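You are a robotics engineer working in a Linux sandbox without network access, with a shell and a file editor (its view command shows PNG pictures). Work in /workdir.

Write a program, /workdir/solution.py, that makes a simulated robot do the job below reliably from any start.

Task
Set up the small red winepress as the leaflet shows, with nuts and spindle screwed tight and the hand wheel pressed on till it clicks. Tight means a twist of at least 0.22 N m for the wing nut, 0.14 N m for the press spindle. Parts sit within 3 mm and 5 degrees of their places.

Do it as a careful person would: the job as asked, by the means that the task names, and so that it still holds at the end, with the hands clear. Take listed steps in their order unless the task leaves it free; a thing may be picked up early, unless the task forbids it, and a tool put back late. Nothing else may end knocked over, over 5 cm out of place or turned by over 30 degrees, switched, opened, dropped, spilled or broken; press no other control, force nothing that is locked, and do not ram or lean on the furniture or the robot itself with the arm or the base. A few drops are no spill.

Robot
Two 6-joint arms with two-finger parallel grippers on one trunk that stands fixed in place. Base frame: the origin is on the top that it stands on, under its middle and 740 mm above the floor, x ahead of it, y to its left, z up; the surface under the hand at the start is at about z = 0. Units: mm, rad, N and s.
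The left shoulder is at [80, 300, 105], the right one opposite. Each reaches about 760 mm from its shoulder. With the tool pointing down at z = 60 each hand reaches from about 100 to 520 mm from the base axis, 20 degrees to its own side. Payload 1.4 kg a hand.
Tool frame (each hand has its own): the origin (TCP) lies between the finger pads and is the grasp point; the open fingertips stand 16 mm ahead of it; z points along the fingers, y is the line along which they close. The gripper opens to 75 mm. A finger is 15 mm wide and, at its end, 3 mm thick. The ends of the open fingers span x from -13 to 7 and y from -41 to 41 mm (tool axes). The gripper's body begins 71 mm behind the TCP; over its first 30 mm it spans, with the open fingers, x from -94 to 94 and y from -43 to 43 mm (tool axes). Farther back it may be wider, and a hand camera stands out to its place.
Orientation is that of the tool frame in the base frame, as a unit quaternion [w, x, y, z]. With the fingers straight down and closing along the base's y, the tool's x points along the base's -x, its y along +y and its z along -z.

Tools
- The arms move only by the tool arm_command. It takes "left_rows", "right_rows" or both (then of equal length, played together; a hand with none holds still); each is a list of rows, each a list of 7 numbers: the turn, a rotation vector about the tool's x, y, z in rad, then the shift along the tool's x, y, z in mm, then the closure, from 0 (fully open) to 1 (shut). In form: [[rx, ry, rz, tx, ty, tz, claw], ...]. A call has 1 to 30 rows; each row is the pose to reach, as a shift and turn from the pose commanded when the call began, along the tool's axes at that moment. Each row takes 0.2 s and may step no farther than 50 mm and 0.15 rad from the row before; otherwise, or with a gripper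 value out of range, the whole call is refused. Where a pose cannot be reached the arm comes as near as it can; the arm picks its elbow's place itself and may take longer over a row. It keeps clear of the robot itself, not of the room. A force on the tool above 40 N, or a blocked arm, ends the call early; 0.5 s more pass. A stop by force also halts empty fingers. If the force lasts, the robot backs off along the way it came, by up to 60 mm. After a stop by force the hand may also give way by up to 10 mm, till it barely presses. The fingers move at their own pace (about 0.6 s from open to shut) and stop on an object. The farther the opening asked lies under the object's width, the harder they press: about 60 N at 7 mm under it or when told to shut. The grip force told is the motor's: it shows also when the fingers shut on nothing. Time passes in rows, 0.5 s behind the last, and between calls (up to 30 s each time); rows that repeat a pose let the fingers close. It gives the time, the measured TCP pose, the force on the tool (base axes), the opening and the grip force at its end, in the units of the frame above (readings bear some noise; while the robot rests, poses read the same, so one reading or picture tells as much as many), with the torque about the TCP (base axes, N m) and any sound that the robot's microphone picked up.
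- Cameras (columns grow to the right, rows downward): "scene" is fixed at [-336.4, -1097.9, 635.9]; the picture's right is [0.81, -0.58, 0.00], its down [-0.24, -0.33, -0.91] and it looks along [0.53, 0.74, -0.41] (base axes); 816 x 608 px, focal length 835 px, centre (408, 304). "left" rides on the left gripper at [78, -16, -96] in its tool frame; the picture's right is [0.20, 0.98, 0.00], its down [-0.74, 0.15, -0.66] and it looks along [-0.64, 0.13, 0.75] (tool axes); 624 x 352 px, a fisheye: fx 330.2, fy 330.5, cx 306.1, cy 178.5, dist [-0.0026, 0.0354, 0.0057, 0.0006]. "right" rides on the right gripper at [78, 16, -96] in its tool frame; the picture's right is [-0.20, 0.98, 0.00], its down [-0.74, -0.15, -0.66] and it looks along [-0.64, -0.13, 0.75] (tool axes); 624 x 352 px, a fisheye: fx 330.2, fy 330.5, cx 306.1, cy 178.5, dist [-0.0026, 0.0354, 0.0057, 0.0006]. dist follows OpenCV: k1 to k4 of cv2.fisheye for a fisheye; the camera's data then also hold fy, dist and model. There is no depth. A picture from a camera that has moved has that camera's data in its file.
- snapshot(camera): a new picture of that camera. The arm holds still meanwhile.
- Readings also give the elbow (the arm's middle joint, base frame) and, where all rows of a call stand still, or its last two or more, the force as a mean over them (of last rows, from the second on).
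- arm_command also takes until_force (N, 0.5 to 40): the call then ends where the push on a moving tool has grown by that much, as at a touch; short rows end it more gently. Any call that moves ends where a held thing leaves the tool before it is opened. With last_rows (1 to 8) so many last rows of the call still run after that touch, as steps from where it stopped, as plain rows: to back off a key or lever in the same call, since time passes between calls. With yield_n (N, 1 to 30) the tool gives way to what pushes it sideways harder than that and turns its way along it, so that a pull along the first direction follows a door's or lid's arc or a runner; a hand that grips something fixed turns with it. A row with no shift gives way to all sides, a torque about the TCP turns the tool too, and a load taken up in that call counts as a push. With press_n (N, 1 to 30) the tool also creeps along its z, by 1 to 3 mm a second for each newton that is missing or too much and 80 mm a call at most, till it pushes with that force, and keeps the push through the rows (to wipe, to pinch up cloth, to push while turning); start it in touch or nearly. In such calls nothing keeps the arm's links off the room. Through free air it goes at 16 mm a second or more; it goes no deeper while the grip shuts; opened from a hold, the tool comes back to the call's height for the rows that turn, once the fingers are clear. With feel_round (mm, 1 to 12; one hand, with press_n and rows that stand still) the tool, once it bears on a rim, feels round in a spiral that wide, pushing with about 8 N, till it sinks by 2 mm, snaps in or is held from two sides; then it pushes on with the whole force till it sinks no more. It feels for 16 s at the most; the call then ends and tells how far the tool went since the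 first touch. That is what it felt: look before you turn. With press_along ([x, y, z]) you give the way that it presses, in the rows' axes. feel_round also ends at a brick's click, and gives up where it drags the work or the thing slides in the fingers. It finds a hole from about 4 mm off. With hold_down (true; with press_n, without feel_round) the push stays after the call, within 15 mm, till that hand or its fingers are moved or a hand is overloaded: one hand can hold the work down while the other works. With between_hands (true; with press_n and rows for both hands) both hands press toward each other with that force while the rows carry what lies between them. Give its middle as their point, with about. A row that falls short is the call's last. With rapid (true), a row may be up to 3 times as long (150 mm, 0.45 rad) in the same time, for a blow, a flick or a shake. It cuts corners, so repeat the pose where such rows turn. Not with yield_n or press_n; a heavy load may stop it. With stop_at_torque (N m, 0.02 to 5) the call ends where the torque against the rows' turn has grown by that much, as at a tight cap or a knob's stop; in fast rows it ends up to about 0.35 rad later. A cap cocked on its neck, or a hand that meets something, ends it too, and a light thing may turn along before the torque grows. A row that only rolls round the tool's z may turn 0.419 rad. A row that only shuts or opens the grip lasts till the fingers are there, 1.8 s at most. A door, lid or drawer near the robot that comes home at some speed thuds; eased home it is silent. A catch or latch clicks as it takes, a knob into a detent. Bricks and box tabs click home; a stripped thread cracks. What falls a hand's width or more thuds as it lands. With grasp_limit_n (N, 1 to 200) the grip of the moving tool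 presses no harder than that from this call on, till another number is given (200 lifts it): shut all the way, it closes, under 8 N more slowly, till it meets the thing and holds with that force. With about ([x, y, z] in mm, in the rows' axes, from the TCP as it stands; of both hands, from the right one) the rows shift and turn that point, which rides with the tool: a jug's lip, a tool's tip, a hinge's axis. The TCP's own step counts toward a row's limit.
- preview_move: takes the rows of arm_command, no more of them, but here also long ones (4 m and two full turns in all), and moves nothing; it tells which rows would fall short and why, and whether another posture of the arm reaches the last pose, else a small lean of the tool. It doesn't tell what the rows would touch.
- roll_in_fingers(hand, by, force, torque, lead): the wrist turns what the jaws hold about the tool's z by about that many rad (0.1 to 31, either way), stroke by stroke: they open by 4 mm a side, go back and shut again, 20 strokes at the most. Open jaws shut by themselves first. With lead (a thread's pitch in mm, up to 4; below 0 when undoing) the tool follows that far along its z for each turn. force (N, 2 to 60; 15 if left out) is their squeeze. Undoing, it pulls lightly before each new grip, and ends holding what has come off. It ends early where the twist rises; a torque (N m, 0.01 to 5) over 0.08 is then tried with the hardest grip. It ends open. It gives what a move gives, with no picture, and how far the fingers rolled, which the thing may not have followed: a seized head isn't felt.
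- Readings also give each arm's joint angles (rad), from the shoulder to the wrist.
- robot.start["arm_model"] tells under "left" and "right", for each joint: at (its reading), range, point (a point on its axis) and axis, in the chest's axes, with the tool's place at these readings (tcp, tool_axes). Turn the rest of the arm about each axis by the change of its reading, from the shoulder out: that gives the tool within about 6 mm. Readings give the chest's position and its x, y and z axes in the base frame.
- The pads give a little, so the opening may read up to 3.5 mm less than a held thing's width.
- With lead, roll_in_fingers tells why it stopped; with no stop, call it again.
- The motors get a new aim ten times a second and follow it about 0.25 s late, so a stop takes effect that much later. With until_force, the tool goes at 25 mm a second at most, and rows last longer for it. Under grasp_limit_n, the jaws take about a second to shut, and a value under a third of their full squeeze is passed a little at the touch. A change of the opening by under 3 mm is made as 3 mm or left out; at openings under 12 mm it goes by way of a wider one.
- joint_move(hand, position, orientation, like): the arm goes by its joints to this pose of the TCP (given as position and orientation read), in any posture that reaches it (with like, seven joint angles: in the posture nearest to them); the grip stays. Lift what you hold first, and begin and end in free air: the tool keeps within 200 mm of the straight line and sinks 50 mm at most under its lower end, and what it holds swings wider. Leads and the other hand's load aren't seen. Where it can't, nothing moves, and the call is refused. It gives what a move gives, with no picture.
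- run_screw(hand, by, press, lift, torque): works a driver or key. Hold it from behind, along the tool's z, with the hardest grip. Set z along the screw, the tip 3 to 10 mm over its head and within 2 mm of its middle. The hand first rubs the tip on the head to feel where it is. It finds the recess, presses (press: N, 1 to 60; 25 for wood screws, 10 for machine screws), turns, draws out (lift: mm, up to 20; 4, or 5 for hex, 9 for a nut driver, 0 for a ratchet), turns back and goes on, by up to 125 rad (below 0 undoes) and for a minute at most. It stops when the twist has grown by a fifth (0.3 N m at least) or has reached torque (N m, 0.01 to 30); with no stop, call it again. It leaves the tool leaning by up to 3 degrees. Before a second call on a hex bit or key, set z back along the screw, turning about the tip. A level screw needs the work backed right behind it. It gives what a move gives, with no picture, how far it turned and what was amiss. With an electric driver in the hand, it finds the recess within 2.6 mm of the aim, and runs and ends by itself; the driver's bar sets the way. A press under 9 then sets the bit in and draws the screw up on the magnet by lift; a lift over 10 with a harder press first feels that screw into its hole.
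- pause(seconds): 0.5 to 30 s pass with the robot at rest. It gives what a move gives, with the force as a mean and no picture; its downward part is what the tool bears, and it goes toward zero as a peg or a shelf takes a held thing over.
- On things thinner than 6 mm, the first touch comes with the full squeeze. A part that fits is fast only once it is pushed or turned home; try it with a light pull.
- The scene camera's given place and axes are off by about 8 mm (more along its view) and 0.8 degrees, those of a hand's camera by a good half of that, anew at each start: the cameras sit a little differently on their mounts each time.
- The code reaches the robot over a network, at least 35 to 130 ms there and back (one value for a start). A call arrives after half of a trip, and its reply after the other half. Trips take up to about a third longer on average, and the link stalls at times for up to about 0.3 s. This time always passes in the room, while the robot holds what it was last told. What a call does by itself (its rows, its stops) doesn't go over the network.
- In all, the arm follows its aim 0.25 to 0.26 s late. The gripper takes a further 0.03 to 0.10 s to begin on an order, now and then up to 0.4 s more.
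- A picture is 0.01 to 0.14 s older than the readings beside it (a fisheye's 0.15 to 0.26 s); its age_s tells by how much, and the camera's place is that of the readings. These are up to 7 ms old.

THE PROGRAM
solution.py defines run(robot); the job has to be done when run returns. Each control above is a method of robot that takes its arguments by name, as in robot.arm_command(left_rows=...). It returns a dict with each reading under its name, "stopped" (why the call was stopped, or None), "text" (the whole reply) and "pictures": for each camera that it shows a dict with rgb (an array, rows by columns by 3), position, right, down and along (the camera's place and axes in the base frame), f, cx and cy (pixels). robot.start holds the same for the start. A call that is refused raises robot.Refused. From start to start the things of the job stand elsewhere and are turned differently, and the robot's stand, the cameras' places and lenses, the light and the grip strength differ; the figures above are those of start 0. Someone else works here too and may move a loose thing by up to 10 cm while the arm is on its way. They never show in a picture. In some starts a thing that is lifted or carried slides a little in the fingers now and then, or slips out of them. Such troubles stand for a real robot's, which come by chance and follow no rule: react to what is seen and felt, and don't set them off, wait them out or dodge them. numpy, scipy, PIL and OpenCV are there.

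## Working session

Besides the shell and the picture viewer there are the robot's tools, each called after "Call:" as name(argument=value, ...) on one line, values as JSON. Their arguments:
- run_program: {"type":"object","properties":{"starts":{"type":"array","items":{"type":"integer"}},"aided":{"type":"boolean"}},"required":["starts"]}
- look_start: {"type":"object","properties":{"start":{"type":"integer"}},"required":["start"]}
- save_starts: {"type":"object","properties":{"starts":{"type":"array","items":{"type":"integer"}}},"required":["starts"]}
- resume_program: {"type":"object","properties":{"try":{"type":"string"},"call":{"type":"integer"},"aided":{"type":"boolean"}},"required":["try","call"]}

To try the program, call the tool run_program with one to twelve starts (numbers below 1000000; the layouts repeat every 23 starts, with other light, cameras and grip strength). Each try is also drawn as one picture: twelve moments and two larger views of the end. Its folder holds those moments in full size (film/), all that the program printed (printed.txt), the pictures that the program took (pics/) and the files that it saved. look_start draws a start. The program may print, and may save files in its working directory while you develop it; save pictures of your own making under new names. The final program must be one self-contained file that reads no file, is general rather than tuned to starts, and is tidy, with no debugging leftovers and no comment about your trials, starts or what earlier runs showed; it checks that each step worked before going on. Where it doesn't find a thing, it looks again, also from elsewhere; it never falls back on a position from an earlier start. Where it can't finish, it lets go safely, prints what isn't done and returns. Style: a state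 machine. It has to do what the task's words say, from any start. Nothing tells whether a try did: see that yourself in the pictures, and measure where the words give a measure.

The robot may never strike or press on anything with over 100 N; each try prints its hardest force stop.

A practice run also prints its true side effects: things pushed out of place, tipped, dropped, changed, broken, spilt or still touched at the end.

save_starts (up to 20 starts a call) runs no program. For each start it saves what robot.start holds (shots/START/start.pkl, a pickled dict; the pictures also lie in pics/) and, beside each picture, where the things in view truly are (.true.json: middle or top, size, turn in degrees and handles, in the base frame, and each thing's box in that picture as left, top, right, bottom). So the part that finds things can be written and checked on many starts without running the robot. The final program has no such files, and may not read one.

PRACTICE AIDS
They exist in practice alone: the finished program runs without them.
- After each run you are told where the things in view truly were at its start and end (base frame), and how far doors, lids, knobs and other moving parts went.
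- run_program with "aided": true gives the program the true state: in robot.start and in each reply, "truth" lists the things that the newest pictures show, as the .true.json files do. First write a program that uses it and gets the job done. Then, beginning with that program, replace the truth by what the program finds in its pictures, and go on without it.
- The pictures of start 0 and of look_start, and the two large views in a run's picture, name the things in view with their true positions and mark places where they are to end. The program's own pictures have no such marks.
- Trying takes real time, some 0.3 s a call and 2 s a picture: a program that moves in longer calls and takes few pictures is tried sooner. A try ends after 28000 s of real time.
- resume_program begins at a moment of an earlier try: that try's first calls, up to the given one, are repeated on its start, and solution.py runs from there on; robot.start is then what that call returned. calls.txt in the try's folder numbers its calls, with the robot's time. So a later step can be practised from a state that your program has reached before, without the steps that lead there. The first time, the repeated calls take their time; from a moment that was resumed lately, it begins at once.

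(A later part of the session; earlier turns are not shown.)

```bash
cd /workdir && cat src/50_search.py src/60_arm.py
```

```text
# ---------------------------------------------------------------------------
# Finding the table and the things on it
# ---------------------------------------------------------------------------

AREA = np.array([[20.0, -760.0], [780.0, 860.0]])
CELL = 2.0
LYING = turn(0, np.pi / 2)

# The ways in which a thing can rest on the table, each with the turn after which it looks the same.
RESTS = {
    "press": [(np.eye(4), 2 * np.pi)],
    "ring": [(np.eye(4), np.pi / 4)],
    "hoop": [(np.eye(4), np.pi / 4)],
    "yoke": [(np.eye(4), np.pi)],
    "rack": [(np.eye(4), np.pi)],
    "block": [(np.eye(4), np.pi / 2)],
    "beaker": [(np.eye(4), 0)],
    "parcel": [(np.eye(4), 0)],
    "plunger": [(np.eye(4), 0)],
    "wheel": [(np.eye(4), 0)],
    "nut": [(shift(z=8.3) @ LYING @ shift(z=-11), 2 * np.pi), (np.eye(4), np.pi)],
    "spindle": [(shift(z=11.5) @ turn(0, 83 * DEG) @ shift(z=-39), 2 * np.pi)],
    "stave": [(shift(z=6) @ turn(1, np.pi / 2) @ shift(z=-45), np.pi), (shift(z=13) @ LYING @ shift(z=-45), np.pi),
              (np.eye(4), np.pi)],
}


# Redness, yellowness and brightness against the table's wood, and how much they vary.
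RED, BLACK, OAK = (0.8, -0.3, -0.5), (-0.29, -0.5, -0.72), (0.12, 0.2, -0.35)
TINTS = {
    "press": ((0.25, -0.05, -0.5), (0.3, 0.2, 0.4)), "hoop": (RED, (0.35, 0.25, 0.4)), "yoke": (RED, (0.35, 0.25, 0.4)),
    "ring": (BLACK, (0.15, 0.2, 0.3)), "wheel": (BLACK, (0.15, 0.2, 0.3)),
    "rack": (OAK, (0.12, 0.2, 0.3)), "stave": (OAK, (0.12, 0.2, 0.3)), "plunger": (OAK, (0.12, 0.2, 0.3)),
    "block": ((-0.03, 0, 0), (0.1, 0.15, 0.2)), "parcel": ((-0.06, -0.03, 0.02), (0.08, 0.12, 0.12)),
    "beaker": ((-0.14, -0.24, -0.2), (0.12, 0.15, 0.2)), "nut": ((-0.03, 0.4, -0.1), (0.12, 0.18, 0.3)),
    "spindle": ((-0.22, -0.42, -0.25), (0.1, 0.16, 0.3)),
}


def tint_misfit(kind, tint, channels=3):
    usual, spread = TINTS[kind]
    return (((tint - usual) / spread)[..., :channels] ** 2).sum(-1)


def level_grid(low, high, step):
    x, y = (np.arange(a, b, step) for a, b in zip(low, high))
    return np.stack(np.broadcast_arrays(x[:, None], y[None], 0.0), -1)


def table_plane(pictures):
    """The frame of the nearly level plane on which the pictures' textures agree best."""
    tile, heights = 10, span(40, 2)
    grid = level_grid((60, -700), (710, 800), 5)
    total, squares = np.zeros((2, len(heights)) + grid.shape[:2], np.float32)
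    for picture in pictures:
        grey = np.float32(picture.rgb).sum(2)
        fine = cv2.GaussianBlur(grey, (0, 0), 1.0) - cv2.GaussianBlur(grey, (0, 0), 2.5)
        fine *= picture.open_pixels() / np.sqrt(cv2.GaussianBlur(fine ** 2, (0, 0), 5) + 9)
        into = inv(picture.eye.pose)
        under, level, over = (picture.project(apply(into, grid + z * UP)) for z in (-40, 0, 40))
        for k, u in enumerate(heights / 40):
            texture = sample(fine, level + u * (over - under) / 2 + u * u * ((over + under) / 2 - level))
            total[k] += texture
            squares[k] += texture ** 2
    rows, columns = np.array(grid.shape[:2]) // tile
    match = (total ** 2 - squares).reshape(len(heights), rows, tile, columns, tile).mean((2, 4))
    match = np.arcsinh(match.reshape(len(heights), -1))
    middles = grid.reshape(rows, tile, columns, tile, 3).mean((1, 3)).reshape(-1, 3) - [350, 0, -1]
    plane = np.zeros(3)
    for steps in ((0.005, 0.003, 2), (0.001, 0.0006, 0.4)):
        planes = plane + lattice(span(12, 1), span(12, 1), span(12, 1)) * steps
        index = (planes @ middles.T - heights[0]) / 2
        scores = sum(np.interp(at, np.arange(len(heights)), m) for at, m in zip(index.T, match.T))
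        plane = planes[scores.argmax()]
    return motion([350, 0, plane[2], plane[1], -plane[0], 0]) @ shift(x=-350)


def find_leaflet(points):
    """The pose of the leaning sheet on which the most features lie."""
    points = points[(points[:, 2] > 15) & (points[:, 0] < AREA[1, 0] - 40)]
    best, pose = 40, None
    for yaw in span(15, 0.5) * DEG:
        sheet = apply(inv(turn(2, yaw) @ LEAFLET_LEAN), points)
        for level in sheet[:40 * (len(sheet) // 40):len(sheet) // 40 or 1, 2]:
            across = np.sort(sheet[np.abs(sheet[:, 2] - level) < 2.5, 1])
            ends = np.searchsorted(across, across + 410)
            first = (ends - np.arange(len(ends))).argmax()
            if ends[first] - first > best:
                best, middle = ends[first] - first, np.percentile(across[first:ends[first]], [0.5, 99.5]).mean()
                pose = turn(2, yaw) @ shift(level / LEAFLET_LEAN[0, 2], middle)
    return pose


class Bench:
    """The bare wood. Past its rim other things may stand, the taller the farther out."""

    def __init__(self, top):
        wood = np.uint8((np.abs(top.paint[..., :2]) < [0.15, 0.2]).all(-1))
        _, labels, stats, _ = cv2.connectedComponentsWithStats(cv2.morphologyEx(wood, cv2.MORPH_OPEN, np.ones((9, 9))))
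        hull = cv2.convexHull(np.float32(top.grid[labels == 1 + stats[1:, cv2.CC_STAT_AREA].argmax(), :2]))
        corners = cv2.approxPolyDP(hull, 6, True)[:, 0]
        self.inward = unit(np.roll(corners, -1, 0) - corners)[:, ::-1] * [-1, 1]
        self.rim = (self.inward * corners).sum(1)

    def inset(self, points):
        return (points[..., :2] @ self.inward.T - self.rim).min(-1)

    def height(self, points):
        return np.clip(-0.6 * (self.inset(points) + 15), 0, 130)


class TopView:
    """The pictures laid onto level planes, on which level edges keep their true shape."""

    MARGIN = 90

    def __init__(self, pictures, area):
        self.pictures, self.low = pictures, area[0]
        self.grid = level_grid(*area, CELL)
        self.masks = [picture.open_pixels() for picture in pictures]
        self.slices, self.paint = {}, self.tints(10)

    def layers(self, z):
        """Per picture: the window of cells that it shows, their colours and their weights."""
        for picture, mask in zip(self.pictures, self.masks):
            eye = picture.eye.pose
            into = inv(eye)
            coarse = self.grid[::8, ::8] + z * UP
            quality = ((eye[2, 3] - z) / norm(coarse - eye[:3, 3])).clip(0, 1)
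            cells = np.argwhere((sample(mask, picture.project(apply(into, coarse))) > 0) & (quality > 0.5))
            if not len(cells):
                continue
            window = tuple(slice(max(0, 8 * a - 8), 8 * b + 9) for a, b in zip(cells.min(0), cells.max(0)))
            points = self.grid[window] + z * UP
            uv = picture.project(apply(into, points))
            steep = ((eye[2, 3] - z) / norm(points - eye[:3, 3]) - 0.5).clip(0, 1)
            blur = max(0.3, 0.35 * CELL * picture.focal[0] / max(eye[2, 3] - z, 60))
            colours = sample(cv2.GaussianBlur(picture.rgb, (0, 0), blur), uv)
            yield picture, window, colours, np.float32(2 * steep * sample(mask, uv))

    def edges(self, z):
        if z not in self.slices:
            total = np.zeros((8,) + self.grid.shape[:2], np.float32)
            weights = np.full(self.grid.shape[:2], 0.1, np.float32)
            for _, window, colours, weight in self.layers(z):
                gx, gy, noise = colour_gradients(colours)
                for k, edge in enumerate(edge_maps(gy, gx, noise)):
                    total[k][window] += weight * edge
                weights[window] += weight
            spread = [cv2.GaussianBlur(cv2.dilate(edge / weights, np.ones((2, 2))), (0, 0), 0.7) for edge in total]
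            self.slices[z] = [np.pad(np.int8(100 * (edge - cv2.blur(edge, (15, 15)))), self.MARGIN)
                              for edge in spread]
        return self.slices[z]

    def tints(self, z):
        """Each cell's tint against the wood; far from any tint where no picture shows the cell."""
        total = np.zeros(self.grid.shape[:2] + (4,), np.float32) + [0.01, 0.01, 0.01, 1e-3]
        for picture, window, colours, weight in self.layers(z):
            total[window] += np.dstack([picture.against_wood(tints(colours)) * weight[..., None], weight])
        return np.float32(total[..., :3] / total[..., 3:])

    def candidates(self, kind, shape, rest, period, allowed, count):
        """The poses at which the shape's outline from above and its colour fit best."""
        far = turn(0, np.pi) @ shift(z=-3000) @ rest
        points, tangents = outline(shape, far, 2 / 3000)
        chosen = np.linspace(0, len(points) - 1, min(len(points), 70)).astype(int)
        points, tangents = apply(rest, points[chosen]), tangents[chosen] @ rest[:3, :3].T
        levels = np.array([6, 11, 16, 22, 26, 33, 39, 48, 60, 66, 96, 167, 192])
        levels = levels[np.abs(points[:, 2:] - levels).argmin(1)]
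        rows, columns = self.grid.shape[:2]
        skin = apply(rest, shape.skin[::8])
        paint = np.exp(-tint_misfit(kind, self.paint, 2) / 2) * 20 * len(points) / len(skin)
        paint = np.pad(np.int16(paint), self.MARGIN)
        best, best_yaw = np.zeros((rows, columns), np.int16), np.zeros((rows, columns), np.float32)
        for yaw in np.linspace(0, period, int(period * norm(points[:, :2]).mean() / 2.5) + 2)[:-1]:
            score = np.zeros((rows, columns), np.int16)
            cells = np.rint(apply(turn(2, yaw), points)[:, :2] / CELL).astype(int) + self.MARGIN
            for (i, j), k, z in zip(cells, normal_index(apply(turn(2, yaw), tangents)), levels):
                score += self.edges(z)[k][i:i + rows, j:j + columns]
            for i, j in np.rint(apply(turn(2, yaw), skin)[:, :2] / CELL).astype(int) + self.MARGIN:
                score += paint[i:i + rows, j:j + columns]
            best_yaw[score > best] = yaw
            np.maximum(best, score, out=best)
        poses, best = [], best * allowed
        for _ in range(count):
            i, j = np.unravel_index(best.argmax(), best.shape)
            poses.append(shift(*self.grid[i, j] - [1, 1, 0]) @ turn(2, best_yaw[i, j]) @ rest)
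            best[max(0, i - 6):i + 7, max(0, j - 6):j + 7] = 0
        return poses


class Guess:
    """A shape at a pose on the table, fitted to pictures and judged by them."""

    def __init__(self, kind, shape, pose, pictures, screens):
        self.kind, self.shape, self.pose = kind, shape, pose
        views = [(picture, inv(picture.eye.pose)) for picture in pictures]
        for reach, blur in ((6, 2.5), (4, 1.2), (3, 0.8)):
            found = [(Edges(picture, shape, into @ self.pose, screens[picture], reach), into) for picture, into in views]
            found = [(edges, into) for edges, into in found if edges.share > 0.4 and edges.count > 8]
            found = sorted(found, key=lambda pair: -pair[0].count)[:5]
            views = [(edges.picture, into) for edges, into in found]
            for _ in range(3 if found else 0):
                self.slide(found, blur)
        self.support, self.tint = 0.0, np.zeros(3)
        if found:
            agreement = np.concatenate([edges.agreement(into @ self.pose, 0.8) for edges, into in found])
            self.support = agreement.sum() / (len(agreement) + 10)
            self.tint = np.median([self.tint_in(picture, into, screens[picture]) for picture, into in views], 0)

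    @property
    def middle(self):
        return apply(self.pose, self.shape.middle)

    @property
    def merit(self):
        return self.support - 0.02 * tint_misfit(self.kind, self.tint)

    def slide(self, found, blur):
        frame = shift(*self.middle)
        ways = adjoint(inv(self.pose) @ frame)[:, [0, 1, 5]]
        H, g = map(sum, zip(*(edges.pull(into @ self.pose, blur) for edges, into in found)))
        step = np.linalg.solve(ways.T @ H @ ways + np.diag([0.05, 0.05, 30]), ways.T @ g)
        self.pose = frame @ shift(*step[:2]) @ turn(2, step[2]) @ inv(frame) @ self.pose

    def tint_in(self, picture, into, screens):
        T = into @ self.pose
        skin, ground = apply(T, self.shape.skin), apply(into, polygon(self.shape.radius + 8, 0, 40, self.middle[:2]))
        own, around = (picture.tints_at(points[picture.shows(points, [apply(T, self.shape.triangles), *screens])])
                       for points in (skin, ground))
        if not len(own) or not len(around):
            return np.zeros(3)
        return np.r_[picture.against_wood(np.median(own, 0))[:2], np.median(own[:, 2]) - np.median(around[:, 2])]
# ---------------------------------------------------------------------------
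# Driving a soft arm with friction
# ---------------------------------------------------------------------------

FULL_OPENING = 75.0
STIFFNESS = np.array([80.0, 80.0, 80.0, 10.0, 10.0, 10.0]) * 1000
SLACK = np.array([0.12, 0.12, 0.15, 0.2, 0.2, 0.2]) * DEG
READING_NOISE = np.full(6, 0.03 * DEG)
MOUNTS = {1: motion([78, -16, -96, -0.599, -0.488, 1.304]), -1: motion([78, 16, -96, -0.516, -0.633, 1.690])}
NO_PUSH = np.zeros(6)


class Trouble(Exception):
    """Something didn't go as it should; the state machine decides what follows."""


def paced(path, speeds):
    """Rows along a joint path, at about the given mm a row for each leg, eased at both ends."""
    poses = forward(path, 0)
    steps = six_vector(inv(poses[:-1]) @ poses[1:])
    times = np.r_[0, np.cumsum(np.maximum(norm(steps[:, :3]), 330 * norm(steps[:, 3:])) / speeds + 1e-6)]
    rows = int(times[-1]) + 4
    rates = np.minimum(1, np.minimum(np.arange(1, rows + 1) / 2, np.arange(rows, 0, -1) ** 1.5 / 8))
    at = times[-1] * np.cumsum(rates) / rates.sum()
    return np.stack([np.interp(at, times, joint) for joint in path.T], 1)


def within_limits(q, margin):
    return np.clip(q, JOINT_LOW + margin, JOINT_HIGH - margin)


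class Friction:
    """Learns how far each joint's aim has to lead the joint: friction, sag and the load's weight."""

    def __init__(self):
        self.belief = Belief()
        band, growth = np.array([0.22, 0.3, 0.3, 0.4, 0.4, 0.3]), np.array([0, 0.1, 0.07, 0.1, 0.1, 0.1])
        self.model = self.belief.add(np.r_[band, growth, np.zeros(12)] * DEG,
                                     np.repeat([0.12, 0.04, 0.15, 0.06], 6) * DEG)
        self.weight = self.belief.add(np.zeros(1), [0.0])

    def terms(self, q, direction):
        load = gravity_torque(q)
        factors = np.stack([direction, direction * np.abs(load), np.ones_like(q), load], -2)
        frames = links(q, 0)
        lift = jacobian(frames, frames[-1][..., :3, 3])[..., 2] / STIFFNESS
        return np.concatenate([factors[..., k, None, :] * np.eye(6) for k in range(4)] + [lift[..., None]], -1)

    def lead(self, q, direction):
        return self.terms(q, direction + 0 * q) @ np.r_[self.model.value, self.weight.value]

    def learn(self, q, direction, lead):
        weight = np.diag(np.where(np.abs(direction) > 0.99, 1 / (0.2 * DEG) ** 2, 1 / (0.7 * DEG) ** 2))
        surprise = np.clip(lead - self.lead(q, direction), -3 * DEG, 3 * DEG)
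        self.belief.loosen(self.model, np.repeat([0.01, 0, 0.04, 0], 6) * DEG)
        self.belief.update([[(self.terms(q, direction), weight, weight @ surprise)]])

    def expect_load(self, spread):
        self.belief.reset(self.weight, np.zeros(1), [spread])


class Arm:
    def __init__(self, robot, belief, hand):
        self.robot, self.belief, self.hand = robot, belief, hand
        self.side = 1 if hand == "left" else -1
        base = Frame(belief, None, belief.add(np.eye(4), [8, 8, 8, 0.03, 0.03, 0.03]))
        flex, flex_spread = np.array([[0, 0.7, 0.95, 7, 13, 13], [0.1, 0.4, 0.4, 2, 3, 4]]) / 1000
        errors = belief.add(np.r_[np.zeros(6), flex], np.r_[np.full(6, 0.035), flex_spread])
        self.tool = Tool(base, self.side, errors, belief.add(np.zeros(6), SLACK), self.joints(robot.start))
        self.eye = Frame(belief, self.tool, belief.add(MOUNTS[self.side], [3, 3, 5, 0.006, 0.006, 0.006]))
        self.friction, self.wood = Friction(), np.zeros(3)
        self.reply, self.held, self.claw = robot.start, None, 0.0
        self.forget_aim()

    q = property(lambda self: self.tool.q)
    pose = property(lambda self: self.tool.pose)
    opening = property(lambda self: self.reply[self.hand + "_opening"])
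    twist = property(lambda self: self.reply[self.hand + "_ft_torque"][2])
    base = property(lambda self: np.array([60.0, 300.0 * self.side, 0.0]))

    def joints(self, reply):
        q = np.array(reply[self.hand + "_joint angles"], float)[[0, 1, 3, 4, 5, 6]]
        return (q - [0, 0, 0, 0, np.pi / 2, 0]) * [-self.side, 1, 1, 1, -self.side, -self.side]

    def read(self, reply):
        q = self.joints(reply)
        self.belief.fade(self.tool.slack, np.exp(-norm(q - self.q) / 1.5), SLACK)
        self.belief.loosen(self.tool.slack, READING_NOISE)
        self.reply, self.tool.q = reply, q

    def forget_aim(self):
        """Rows count from the commanded pose; after a stop that is only known roughly."""
        self.aim, self.aim_known, self.direction = self.q, False, np.zeros(6)

    def fix_aim(self):
        """In free air, a joint move makes the commanded pose known again."""
        if self.aim_known:
            return
        aim = within_limits(self.aim, 0.02)
        pose = forward(aim, self.side)
        x, y, z, w = Rotation.from_matrix(pose[:3, :3]).as_quat().tolist()
        try:
            self.read(self.robot.joint_move(hand=self.hand, position=pose[:3, 3].tolist(), orientation=[w, x, y, z]))
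            self.aim, self.aim_known = aim, True
        except self.robot.Refused:
            pass

    def send(self, aims, **options):
        """Plays joint aims as rows, split where a step or a call would be too long."""
        aims = np.r_[[self.aim], within_limits(aims, 0.005)]
        poses = forward(aims, self.side)
        steps = six_vector(inv(poses[:-1]) @ poses[1:])
        parts = np.maximum(norm(steps[:, :3]) / 46, norm(steps[:, 3:]) / 0.14).astype(int) + 1
        aims = np.concatenate([np.linspace(a, b, n + 1)[1:] for a, b, n in zip(aims, aims[1:], parts)])
        for chunk in np.array_split(aims, -(-len(aims) // 30)):
            steps = six_vector(inv(forward(self.aim, self.side)) @ forward(chunk, self.side))
            rows = np.c_[steps[:, 3:], steps[:, :3], np.full(len(steps), self.claw)].tolist()
            try:
                reply = self.robot.arm_command(**{self.hand + "_rows": rows}, **options)
            except self.robot.Refused as refusal:
                raise Trouble(f"a move of the {self.hand} arm was refused: {refusal}")
            self.read(reply)
            self.aim = chunk[-1]
            if reply["stopped"] or any("out of reach" in key for key in reply):
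                self.forget_aim()
                raise Trouble(f"the {self.hand} arm stopped short: {reply['stopped'] or 'out of reach'}")

    def lead_for(self, rows, push=NO_PUSH, point=None):
        """The aims that take the joints along the rows while the tool exerts `push` at `point`."""
        directions, last = [], self.q
        for q in rows:
            self.direction = np.clip(self.direction + (q - last) / (0.08 * DEG), -1, 1)
            directions.append(self.direction)
            last = q
        frames = self.tool.frames(rows)
        at = frames[-1][:, :3, 3] if point is None else apply(frames[-1], point)
        torque = np.einsum("rjk,rk->rj", jacobian(frames, at), push + np.zeros((len(rows), 6)))
        return rows + self.friction.lead(rows, np.array(directions)) + torque / STIFFNESS

    def follow(self, path, speed=32, free=True):
        """Runs along a joint path. In free air, the arm's lag at the end is learnt from."""
        rows = paced(np.r_[[self.q], path], speed)
        self.send(self.lead_for(np.r_[rows, rows[-1:]]))
        if free:
            self.friction.learn(self.q, self.direction, self.aim - self.q)

    def straight(self, pose, start=None):
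        """The joint path on which the tool goes straight to a pose."""
        return self.tool.joints_for(between(self.pose if start is None else start, pose, np.linspace(0, 1, 13)[1:]))

    def relax(self):
        """Takes the strain off the joints, so that the tool stays where it is and pushes nothing."""
        self.direction = np.zeros(6)
        self.send(np.linspace(self.aim, self.q + self.friction.lead(self.q, self.direction), 3)[1:])

    def grip(self, opening, force=200):
        self.claw = float(np.clip(1 - opening / FULL_OPENING, 0, 1))
        self.send([self.aim] * 2, grasp_limit_n=force)

    def still_picture(self):
        """A picture that keeps its camera's place when the arm moves on."""
        return self.snapshot(types.SimpleNamespace(pose=self.eye.pose, local=self.eye.local))

    def snapshot(self, eye=None):
        data = self.robot.snapshot(camera=self.hand)["pictures"][self.hand]
        return Picture(data, eye or self.eye, self.opening, self.wood)
```

```bash
cd /workdir && cat src/70_scene.py src/75_paths.py src/78_parts.py
```

```text
# ---------------------------------------------------------------------------
# The scene: both arms and all things, kept up to date from pictures
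# ---------------------------------------------------------------------------

# Postures of the left arm (mirrored for the right) whose pictures cover its side of the table.
SURVEY = np.array([
    [1.3, -0.15, 1.5, 1.4, 0.7, -1.9], [1.1, 0.2, 1.35, 1.3, 0.95, -1.85], [1.05, -0.35, 1.85, 1.4, 0.95, -1.85],
    [0.05, -0.1, 1.55, 1.25, 0.8, -1.8], [-0.35, 0.1, 1.25, 1.3, 0.45, -1.8], [-0.2, -0.4, 1.55, 1.45, 0, 0],
    [-0.35, -0.2, 1.55, 1.45, -0.8, 1.85], [0.25, -0.1, 1.65, 1.3, -0.85, 1.8], [-0.3, -0.55, 1.85, 1.45, -0.9, 1.8]])
SURVEY_OPENINGS = (75, 15, 45, 15, 15, 75, 15, 30, 15)
PARK = np.array([0.6, -0.5, 1.6, 1.35, 0, 0])
FINDING_ORDER = ("press", "ring", "hoop", "yoke", "rack", "block", "plunger", "wheel", "beaker", "parcel", "spindle", "nut")
ON_TABLE = np.array([1, 1, 0.02, 2e-4, 2e-4, 0.02])
USUAL_SUPPORT = {"parcel": 0.32, "spindle": 0.48}
COARSE_TO_FINE = ((12, 5), (8, 2.5), (4, 1.3), (3, 0.8))


def mirrored(q, side):
    return q * [side, 1, 1, 1, side, side]


class Sighting:
    """A shape that is fixed to a frame, as one picture shows it."""

    def __init__(self, picture, frame, shape, screens, reach, offset=np.eye(4)):
        self.picture, self.frame, self.offset = picture, frame, offset
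        self.edges = Edges(picture, shape, self.pose, screens, reach)

    @property
    def pose(self):
        return inv(self.picture.eye.pose) @ self.frame.pose @ self.offset

    def term(self, blur):
        T, G = self.frame.relative(self.picture.eye)
        return (adjoint(inv(self.offset)) @ G, *self.edges.pull(T @ self.offset, blur))


class Scene:
    def __init__(self, robot):
        self.belief = Belief()
        self.arms = [Arm(robot, self.belief, hand) for hand in ("left", "right")]
        counts = dict.fromkeys(SHAPES, 1) | {"stave": 8, "nut": 2}
        self.things = [Thing(self.belief, kind) for kind, count in counts.items() for _ in range(count)]
        self.press, self.bench = self.one("press"), None

    def all(self, kind):
        return [thing for thing in self.things if thing.kind == kind]

    def one(self, kind):
        return self.all(kind)[0]

    def fit(self, sightings, schedule):
        """Updates the belief from the sightings that `sightings(reach)` makes, coarse to fine."""
        def rounds():
            for reach, blur in schedule:
                seen = [sighting for sighting in sightings(reach) if sighting.edges.count > 3]
                for _ in range(3):
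                    yield [sighting.term(blur) for sighting in seen]
        self.belief.update(rounds())

    def sightings(self, pictures, things, reach):
        known = [thing for thing in self.things if thing.known]
        poses = np.array([thing.pose for thing in known])
        for picture in pictures:
            seen = inv(picture.eye.pose) @ poses
            middles = np.array([apply(T, thing.shape.middle) for T, thing in zip(seen, known)])
            cones = np.arcsin(np.minimum(1, [thing.shape.radius for thing in known] / norm(middles)))
            for k, thing in enumerate(known):
                if thing in things and angle_between(middles[k], UP) < 1.0 + cones[k]:
                    near = np.flatnonzero(angle_between(middles, middles[k]) < cones + cones[k])
                    screens = [apply(seen[j], known[j].shape.triangles) for j in near if j != k]
                    yield Sighting(picture, thing, thing.shape, [picture.gripper] + screens, reach)

    def finger_sightings(self, pictures, reach):
        for picture, side in itertools.product(pictures, (1, -1)):
            others = np.r_[GRIPPER_BODY.triangles, FINGERS[-side].triangles - [0, side * picture.opening / 2, 0]]
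            screens = [apply(inv(picture.eye.local.value), others)]
            yield Sighting(picture, picture.eye.parent, FINGERS[side], screens, reach, shift(y=side * picture.opening / 2))

    def survey(self):
        """Takes pictures from above with both hands. Each keeps the arm's slack at its moment."""
        for arm in self.arms:
            arm.fix_aim()
            part = np.linspace(0, 1, 9)[1:]
            lean = turn(2, arm.q[0]) @ turn(1, -0.55 * part) @ turn(2, -arm.q[0])
            lift = shift(z=(270 - arm.pose[2, 3]) * part) @ about(arm.pose[:3, 3], lean) @ arm.pose
            arm.follow(np.r_[arm.tool.joints_for(lift), [mirrored(PARK, arm.side)]])
        pictures = []
        for arm in self.arms:
            for q, opening in zip(mirrored(SURVEY, arm.side), SURVEY_OPENINGS):
                arm.claw = 1 - opening / FULL_OPENING
                arm.follow(np.linspace(arm.q, q, 30))
                tool = Tool(arm.tool.parent, arm.side, arm.tool.errors, self.belief.add(np.zeros(6), SLACK), arm.q)
                pictures.append(arm.snapshot(Frame(self.belief, tool, arm.eye.local)))
            arm.follow(np.linspace(arm.q, mirrored(PARK, arm.side), 30))
        return pictures

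    def calibrate(self, pictures):
        """Finds the arms' errors from the fingers, from shared features and from the table's plane."""
        self.fit(lambda reach: self.finger_sightings(pictures, reach), ((24, 10),) + COARSE_TO_FINE)
        for picture in pictures:
            picture.place_gripper()
        features = {picture: picture.features() for picture in pictures}
        overlaps = [Overlap(a, b, features) for a, b in itertools.combinations(pictures, 2)]
        overlaps = [overlap for overlap in overlaps if overlap.rays.shape[1] >= 8]
        self.belief.update([overlap.term(blur) for overlap in overlaps] for blur in (30, 20, 12, 8, 5, 3, 2, 1, 1))
        table = table_plane(pictures)
        for arm in self.arms:
            arm.tool.parent.local.value = inv(table) @ arm.tool.parent.pose
        ahead = level_grid((120, -150), (500, 150), 10).reshape(-1, 3)
        for arm in self.arms:
            own = [(picture, apply(inv(picture.eye.pose), ahead)) for picture in pictures if picture.wood is arm.wood]
            seen = [picture.tints_at(points[picture.shows(points, [picture.gripper])]) for picture, points in own]
            arm.wood[:] = np.median(np.concatenate(seen), 0)
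        return overlaps

    def take_stock(self):
        """Surveys the table, calibrates both arms and finds the things."""
        lasting = len(self.belief.unknowns)
        pictures = self.survey()
        overlaps = self.calibrate(pictures)
        top = TopView(pictures, AREA)
        self.bench = Bench(top)
        sheet = find_leaflet(np.concatenate([overlap.points() for overlap in overlaps]))
        if sheet is not None:
            self.one("leaflet").put(sheet, ON_TABLE * [2, 2, 1, 1, 1, 0.5])
        for kind in FINDING_ORDER:
            for thing in self.all(kind):
                self.locate(thing, top, RESTS[kind][:1])
        self.fit(lambda reach: self.sightings(pictures, self.parts(), reach), COARSE_TO_FINE[2:])
        self.belief.drop_after(lasting)

    def parts(self):
        return [thing for thing in self.things if thing.known and thing.kind != "leaflet"]

    def support(self, picture, thing):
        """The share of a thing's outline that the picture bears out; None if it hardly shows the thing."""
        for sighting in self.sightings([picture], [thing], 3):
            if sighting.edges.count > 12:
                return sighting.edges.agreement(sighting.pose, 0.9).mean()

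    def examine(self, arm, thing, doubt, frame=None, instead=None):
        """Fits the scene to a new picture and tells how well it bears the thing out.

        The fit is tried with the thing as it was, with it shifted by `doubt`, and with it at `instead`.
        """
        picture, eye = arm.snapshot(), arm.eye.pose[:3, 3]
        near = [other for other in self.parts() if other is thing or norm(other.middle - eye) < 200 + other.shape.radius]
        before, outcomes = self.belief.save(), []
        for scale, handicap, pose in [(0.1, 0, None), (1, 0.03, None)] + [(0.3, 0, instead)] * (instead is not None):
            self.belief.restore(before)
            if pose is not None:
                thing.local.value = thing.local.value @ inv(thing.pose) @ pose
            thing.loosen(scale * doubt, frame)
            self.fit(lambda reach: self.sightings([picture], near, reach), COARSE_TO_FINE)
            outcomes.append(((self.support(picture, thing) or 0) - handicap, self.belief.save()))
        support, state = max(outcomes, key=lambda outcome: outcome[0])
        self.belief.restore(state)
        return support / USUAL_SUPPORT.get(thing.kind, 0.7)

    def locate(self, thing, top, rests):
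        """Looks for a thing wherever the table is free, and tells whether it was found."""
        thing.known = False
        shape = FULL_RACK if thing.kind == "rack" and not self.one("stave").parent else thing.shape
        grid = top.grid + 4 * UP
        allowed = (self.bench.inset(grid) > -12) & (np.minimum(self.distance(grid, 10), STAND.distance(grid)) > 3)
        screens = {picture: [picture.gripper] for picture in top.pictures}
        guesses = [Guess(thing.kind, shape, pose, top.pictures, screens) for rest in rests
                   for pose in top.candidates(thing.kind, shape, *rest, allowed, 3 if shape.radius > 50 else 8)]
        guesses = [guess for guess in guesses if self.distance(apply(guess.pose, shape.skin), 0).min() > -5
                   and sum(norm(guess.middle - place) < 10 for place in thing.missed_at) < 2]
        best = max(guesses, key=lambda guess: guess.merit, default=None)
        if best and best.merit > 0.15:
            thing.put(best.pose, 2 * ON_TABLE)
            for stave, place in zip(self.all("stave"), RACK_PLACES if shape is FULL_RACK else ()):
                stave.put(best.pose @ place, [0.4, 0.4, 0.1, 0.002, 0.002, 0.01], thing)
        return thing.known

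    def distance(self, points, enough, but=()):
        """The distance of points from the things, exact up to `enough`."""
        nearest = np.full(points.shape[:-1], float(enough))
        solids = [(thing.shape, thing.pose) for thing in self.things if thing.known and thing not in but]
        for shape, pose in solids:
            offsets = points - apply(pose, shape.middle)
            near = np.einsum("...i,...i", offsets, offsets) < (shape.radius + enough) ** 2
            if near.any():
                nearest[near] = np.minimum(nearest[near], shape.distance(apply(inv(pose), points[near])))
        return nearest
# ---------------------------------------------------------------------------
# Paths that keep clear of the table, the things and the robot itself
# ---------------------------------------------------------------------------

WIDE = 28.0
HIGH = np.array([0, -0.35, 1.25, 1.3, 0, 0])
SMALL_SHIFTS = shift(*(9 * unit(lattice((-1, 0, 1), (-1, 0, 1), (0, 1))[np.arange(18) != 8] * 1.0)).T)
SMALL_TURNS = np.concatenate([shift(z=3) @ turn(axis, [-0.08, 0.08]) for axis in range(3)])


def hand_balls(side, opening):
    finger = FINGER_BALLS + [0, opening / 2, 0, 0]
    return np.r_[finger, finger * [1, -1, 1, 1], HAND_BALLS, [CAMERA_BALL * [1, side, 1, 1]]]


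def joint_line(a, b):
    return np.linspace(a, b, int(np.abs((b - a) * [2, 2, 2, 1, 1, 0.6]).max() / 0.08) + 2)[1:]


class Pilot:
    """Moves one arm through the scene."""

    def __init__(self, scene, arm):
        self.scene, self.arm = scene, arm
        self.other = next(other for other in scene.arms if other is not arm)
        self.random = np.random.default_rng(0)

    def room(self, q, opening, but=(), grasping=False):
        """The least free space round the arm, and what it carries, in each posture."""
        arm, scene = self.arm, self.scene
        hand = hand_balls(arm.side, opening)
        if arm.held and not grasping:
            hand = np.r_[hand, np.c_[apply(arm.held.local.value, arm.held.shape.skin), np.zeros(150)]]
        frames = arm.tool.frames(q)
        groups = [(6, hand), (3, LINK_BALLS[3]), (2, LINK_BALLS[2]), (1, LINK_BALLS[1])]
        points = np.concatenate([apply(frames[link], balls[:, :3]) for link, balls in groups], 1)
        radii = np.concatenate([balls[:, 3] for _, balls in groups])
        above = points[..., 2] - radii
        if grasping:
            above[:, radii < 1] *= 6
        free = np.minimum(above - scene.bench.height(points), scene.distance(points, 80, (*but, arm.held)) - radii)
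        coarse = np.flatnonzero((radii[:-3] > 5) | (np.arange(len(radii) - 3) % 5 == 0))
        robot = STAND.distance(points[:, coarse])
        robot[:, :-5] = np.minimum(robot[:, :-5], UPPER_ARM.distance(apply(inv(frames[1]), points[:, coarse[:-5]])))
        if not grasping:
            robot = np.minimum(robot, self.room_from_other(points[:, coarse]))
        return np.minimum(free.min(1), (robot - radii[coarse]).min(1)).clip(None, WIDE)

    def room_from_other(self, points):
        frames = self.other.tool.frames(self.other.q)
        groups = [*LINK_BALLS.items(), (6, np.array([(0, 0, -20, 60), (-44, 0, -90, 75), (70, 0, -100, 40)]))]
        centres = np.concatenate([apply(frames[link], balls[:, :3]) for link, balls in groups])
        return (norm(points[..., None, :] - centres) - np.concatenate([balls[:, 3] for _, balls in groups])).min(-1)

    def way_out(self, q):
        """Small steps that lead from a posture up and away into wide free space."""
        tool, opening = self.arm.tool, self.arm.opening
        path, room = [q], self.room(q[None], opening)[0]
        while room < WIDE and len(path) < 25:
            pose = tool.pose_at(path[-1])
            moves = np.r_[SMALL_SHIFTS, about(pose[:3, 3], SMALL_TURNS)]
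            options = within_limits(tool.joints_for(moves @ pose), 0.03)
            rooms = self.room(options, opening)
            rises = tool.pose_at(options)[:, 2, 3] - pose[2, 3]
            best = np.argmax(rooms + 0.25 * rises - 3 * norm(options - path[-1]))
            path.append(options[best])
            room = rooms[best]

    def bridge(self, start, goal):
        """The shortest free path over random raised postures; legs are checked as they are needed."""
        opening = self.arm.opening
        needed = min(WIDE - 6, self.room(np.array([start, goal]), opening).min() - 2)
        for scatter in (0.1, 0.25, 0.4):
            nodes = start + self.random.uniform(-0.1, 1.1, (80, 1)) * (goal - start)
            nodes[:, 1:4] += self.random.uniform(0, 1.1, (80, 1)) * (HIGH - nodes)[:, 1:4]
            nodes = within_limits(nodes + self.random.normal(0, scatter, nodes.shape), 0.05)
            nodes = np.r_[[start, goal], nodes[self.room(nodes, opening) >= WIDE]]
            lengths = norm((nodes[:, None] - nodes) * [2, 2, 2, 1, 1, 0.6]) + 0.2
            free = set()
            for _ in range(80):
                _, before = dijkstra(lengths, indices=1, return_predecessors=True)
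                stops = [0]
                while before[stops[-1]] >= 0:
                    stops.append(before[stops[-1]])
                legs = list(zip(stops, stops[1:]))
                for i, j in [leg for leg in legs if leg not in free]:
                    if self.room(joint_line(nodes[i], nodes[j]), opening).min() < needed:
                        lengths[i, j] = lengths[j, i] = 0
                        break
                    free.add((i, j))
                else:
                    if legs:
                        return np.concatenate([joint_line(nodes[i], nodes[j]) for i, j in legs])
                    break
        raise Trouble(f"the {self.arm.hand} arm finds no free path")

    def run(self, path):
        self.arm.follow(path, np.clip(1.3 * self.room(path, self.arm.opening), 8, 36))

    def travel(self, goal):
        """Goes to a posture, by the shortest way if that is no tighter than its ends."""
        arm = self.arm
        goal = within_limits(goal, 0.02)
        path = joint_line(arm.q, goal)
        rooms = self.room(np.r_[[arm.q], path], arm.opening)
        if rooms.min() < min(rooms[0], rooms[-1]) - 1 or (rooms < WIDE - 6).sum() > 5:
            out, back = self.way_out(arm.q), self.way_out(goal)[::-1]
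            path = np.r_[out[1:], self.bridge(out[-1], back[0]), back[1:]]
        self.run(path)

    def viewpoint(self, point, distance, pitch, unlike=()):
        """A free posture whose camera sees a point from about `pitch` above, unlike the given directions."""
        arm = self.arm
        azimuth, down, roll, extra = lattice(span(180, 20)[1:], pitch + span(15, 15), span(180, 20)[1:], (0, 60, 140)).T
        sights = shift(*point) @ turn(2, azimuth * DEG) @ turn(1, (90 + down) * DEG) @ shift(z=-distance - extra)
        q = arm.tool.joints_for(sights @ turn(2, roll * DEG) @ turn(0, -0.27) @ inv(arm.eye.local.value))
        cost = 0.3 * norm(q - arm.q) + np.abs(down - pitch) / 30 + extra / 50
        for direction in unlike:
            cost += 3 * np.abs(sights[:, :3, 2] @ direction) ** 2
        order = [k for k in np.argsort(cost) if joint_room(q[k]) > 0.08]
        for chosen in np.array_split(np.array(order[:300], int), 10) if len(order) >= 10 else ():
            lines = np.linspace(sights[chosen, :3, 3], point + 45 * -sights[chosen, :3, 2], 14, axis=1)
            clear = np.minimum(self.scene.distance(lines, 10, [self.other.held]), self.room_from_other(lines) + 35)
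            good = chosen[(clear.min(1) > 3) & (self.room(q[chosen], arm.opening) > WIDE - 6)]
            if len(good):
                return q[good[0]]

    def park(self):
        if np.abs(self.arm.q - mirrored(PARK, self.arm.side)).max() > 0.1:
            self.travel(mirrored(PARK, self.arm.side))
# ---------------------------------------------------------------------------
# How each part is held, where it goes and how it gets there
# ---------------------------------------------------------------------------

def spins(count):
    return turn(2, np.arange(count) * 2 * np.pi / count)


def key(z, xy=(0, 0), lean=(0, 0), twist=0, down=0, along=(0, 0)):
    """A pose relative to a seat (mm, degrees), with the force that the hand exerts there (N)."""
    return np.array([*xy, z, lean[0] * DEG, lean[1] * DEG, twist * DEG, *along, -down], float)


def wiggle(z, twist, down):
    return [key(z, twist=share * twist, down=down) for share in (0, 1, -1, 0)]


def rock(high, low, lean, down):
    """Goes down while leaning to all sides in turn, so that a close fit doesn't jam."""
    leans = np.array([(1, 0), (0, 1), (-1, 0), (0, -1), (0, 0)]) * lean
    return [key(z, lean=way, down=down) for z, way in zip(np.linspace(high, low, 5), leans)]


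class Hold:
    """A pinch at a point of a part, closing along `azimuth`, with the tool pitched about that line."""

    def __init__(self, point, azimuth, width, depth, pitch, fit_to_seat=False):
        self.pinch = shift(*point) @ turn(2, (azimuth - 90) * DEG) @ turn(1, np.pi - pitch)
        self.pose, self.width, self.pitch = self.pinch @ shift(z=-depth), width, pitch
        self.opening, self.fit_to_seat = min(FULL_OPENING, width + 15), fit_to_seat


class Part:
    """One step of the leaflet.

    `seats` lie in the frame of `base`. The part looks the same after each of the `twins` and fits its
    seat after each of the `turns`. `entry` leads through free air to just above the seat or its `rim`,
    `catch` finds the way past that rim, and `home` leads on to where the part is let go. The `spare`
    pinches serve only to move the part on the table.
    """

    def __init__(self, base, seats, twins, pinches, entry, home, rim=None, catch=(), turns=None, spare=(),
                 force=200, lift=16):
        self.base, self.seats, self.rim, self.force, self.lift = base, seats, rim, force, lift
        self.twins, self.turns = twins, twins if turns is None else turns
        self.entry, self.catch, self.home = (np.reshape(keys, (-1, 9)) for keys in (entry, catch, home))
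        self.course = np.r_[self.entry, self.catch[1::2], self.home[-1:]]
        self.course[:, 2] = self.course[:, 2].clip(0)
        self.holds = [Hold(*pinch, pitch, pinch in pinches and abs(pitch) < 1.25) for pinch in (*pinches, *spare)
                      for pitch in span(130, 5) * DEG]


class Thread:
    """How a screwed part is turned: the pinches to take it by, and the twist at which it is surely tight."""

    def __init__(self, lead, twins, pinches, opening, snug, tight):
        self.lead, self.twins, self.pinches, self.opening = lead, twins, pinches, opening
        self.snug, self.tight = snug, tight


class Berth:
    """A seat, with the turn in which a part goes into it."""

    def __init__(self, base, seat, turned):
        self.base, self.seat, self.turned = base, seat, turned

    frame = property(lambda self: self.base.pose @ self.seat)

    def pose(self, keys):
        return self.frame @ motion(keys[..., :6]) @ self.turned

    def offset(self, thing):
        """How far a thing is beside its seat and above it (mm), and how far it leans (rad)."""
        T = inv(self.frame) @ thing.pose
        return norm(T[:2, 3]), T[2, 3], angle_between(T[:3, 2], UP)


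ROUND = spins(24)
FLIPPED = about((0, 0, STAVE_LENGTH / 2), turn(0, np.pi))
CORNER_FIRST = (-4, 7)
SPINDLE_SEAT = PLATE_TOP + PARCEL_HEIGHT + PLUNGER_HEIGHT - SHOULDER_Z
PARTS = {
    "beaker": Part("press", [shift(*BEAKER_SPOT, SPOT_TOP)], ROUND, [((0, 0, 28), 0, 53, 10)], force=20,
                   entry=[key(12, (-11, -11)), key(2, (-11, -11)), key(2)], home=[key(-1, down=0.5)]),
    "ring": Part("press", [shift(z=TRAY_FLOOR)], spins(8), [((47.3, 0, 15), azimuth, 18.6, 10) for azimuth in (0, 180)],
                 entry=[key(16), key(7)], rim=np.inf, home=[*wiggle(1.5, 2, 1), key(-1, down=1)]),
    "parcel": Part("press", [shift(z=PLATE_TOP)], ROUND, [((0, 0, 23), 0, 58, 10)], force=4,
                   entry=[key(26), key(4)], home=[key(-1, down=0.5)]),
    "stave": Part("ring", spins(8) @ shift(x=SLOT_RADIUS), np.r_[spins(2), FLIPPED @ spins(2)],
                  [((0, 0, 78), 0, 12, 8), ((0, 0, 78), 90, 26, 11)], turns=spins(2), lift=28,
                  entry=[key(32, lean=CORNER_FIRST), key(27, (-2, -2.5), CORNER_FIRST)], rim=RING_HEIGHT,
                  catch=[key(21, (-2, -2.5), CORNER_FIRST, down=1), key(20.5, (0, 0), CORNER_FIRST, down=1, along=(2, 1.7)),
                         key(19.5, down=1, along=(1.2, 1)), key(18, down=1)],
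                  home=rock(14, -2, 0.8, 1.5)),
    "hoop": Part("ring", [shift(z=STAVE_LENGTH - HOOP_SKIRT)], spins(8),
                 [((50.4, 0, 14.5), azimuth, 15, 11) for azimuth in (0, 180)],
                 entry=[key(24), key(16.5)], rim=HOOP_SKIRT, catch=wiggle(10, 2, 1), home=[key(7, down=1)]),
    "plunger": Part("press", [shift(z=PLATE_TOP + PARCEL_HEIGHT)], ROUND, [((0, 0, 57), 0, 27.4, 10)],
                    entry=[key(64), key(30), key(5)], home=[key(-1, down=0.5)]),
    "yoke": Part("press", [shift(z=SHOULDER_Z) @ turn(2, np.pi / 2)], spins(2),
                 [((x, 0, 9), 90, 27.8, 11) for x in (0, -35, 35, -70, 70)],
                 entry=[key(33), key(29)], rim=STUD_TOP - SHOULDER_Z, catch=wiggle(22.5, 1, 1), home=rock(18, -1, 0.7, 1.5)),
    "nut": Part("press", shift(y=np.array([-POST_Y, POST_Y]), z=SHOULDER_Z + YOKE_HEIGHT), spins(2),
                [((0, 0, 15), 0, 36.8, 12)], turns=ROUND, entry=[key(20), key(14.5)], rim=11.7,
                catch=[key(9.5, down=1), key(8, twist=-45, down=1)], home=[key(6.5, twist=-90, down=1.5)]),
    "spindle": Part("yoke", [shift(z=SPINDLE_SEAT)], spins(2), [((0, 0, 56.5), 0, 28, 10)], turns=ROUND,
                    spare=[((0, 0, 8), 0, 13.5, 13), ((0, 0, 28), 0, 13.5, 12)],
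                    entry=[key(27), key(21.5)], rim=YOKE_HEIGHT - SPINDLE_SEAT,
                    catch=[key(16, down=1), key(15, twist=-45, down=1)], home=[key(13.5, twist=-90, down=1.5)]),
    "wheel": Part("spindle", [shift(z=HEX_TOP)], ROUND, [((0, 0, 8), 0, 57.4, 12)], entry=[key(21), key(16.5)],
                  rim=PEG_TOP - HEX_TOP, catch=wiggle(11, -8, 1), home=rock(8, 4, 1, 3)),
}
THREADS = {
    "nut": Thread(1.25, spins(2), [((0, 0, 16), 0, 36.8, 11), ((-13, 0, 17), 90, 3.4, 12)], 56, 0.22, 0.34),
    "spindle": Thread(2.5, spins(72), [((0, 0, 56.5), 90, 28, 10)], 46, 0.18, 0.27),
}
```

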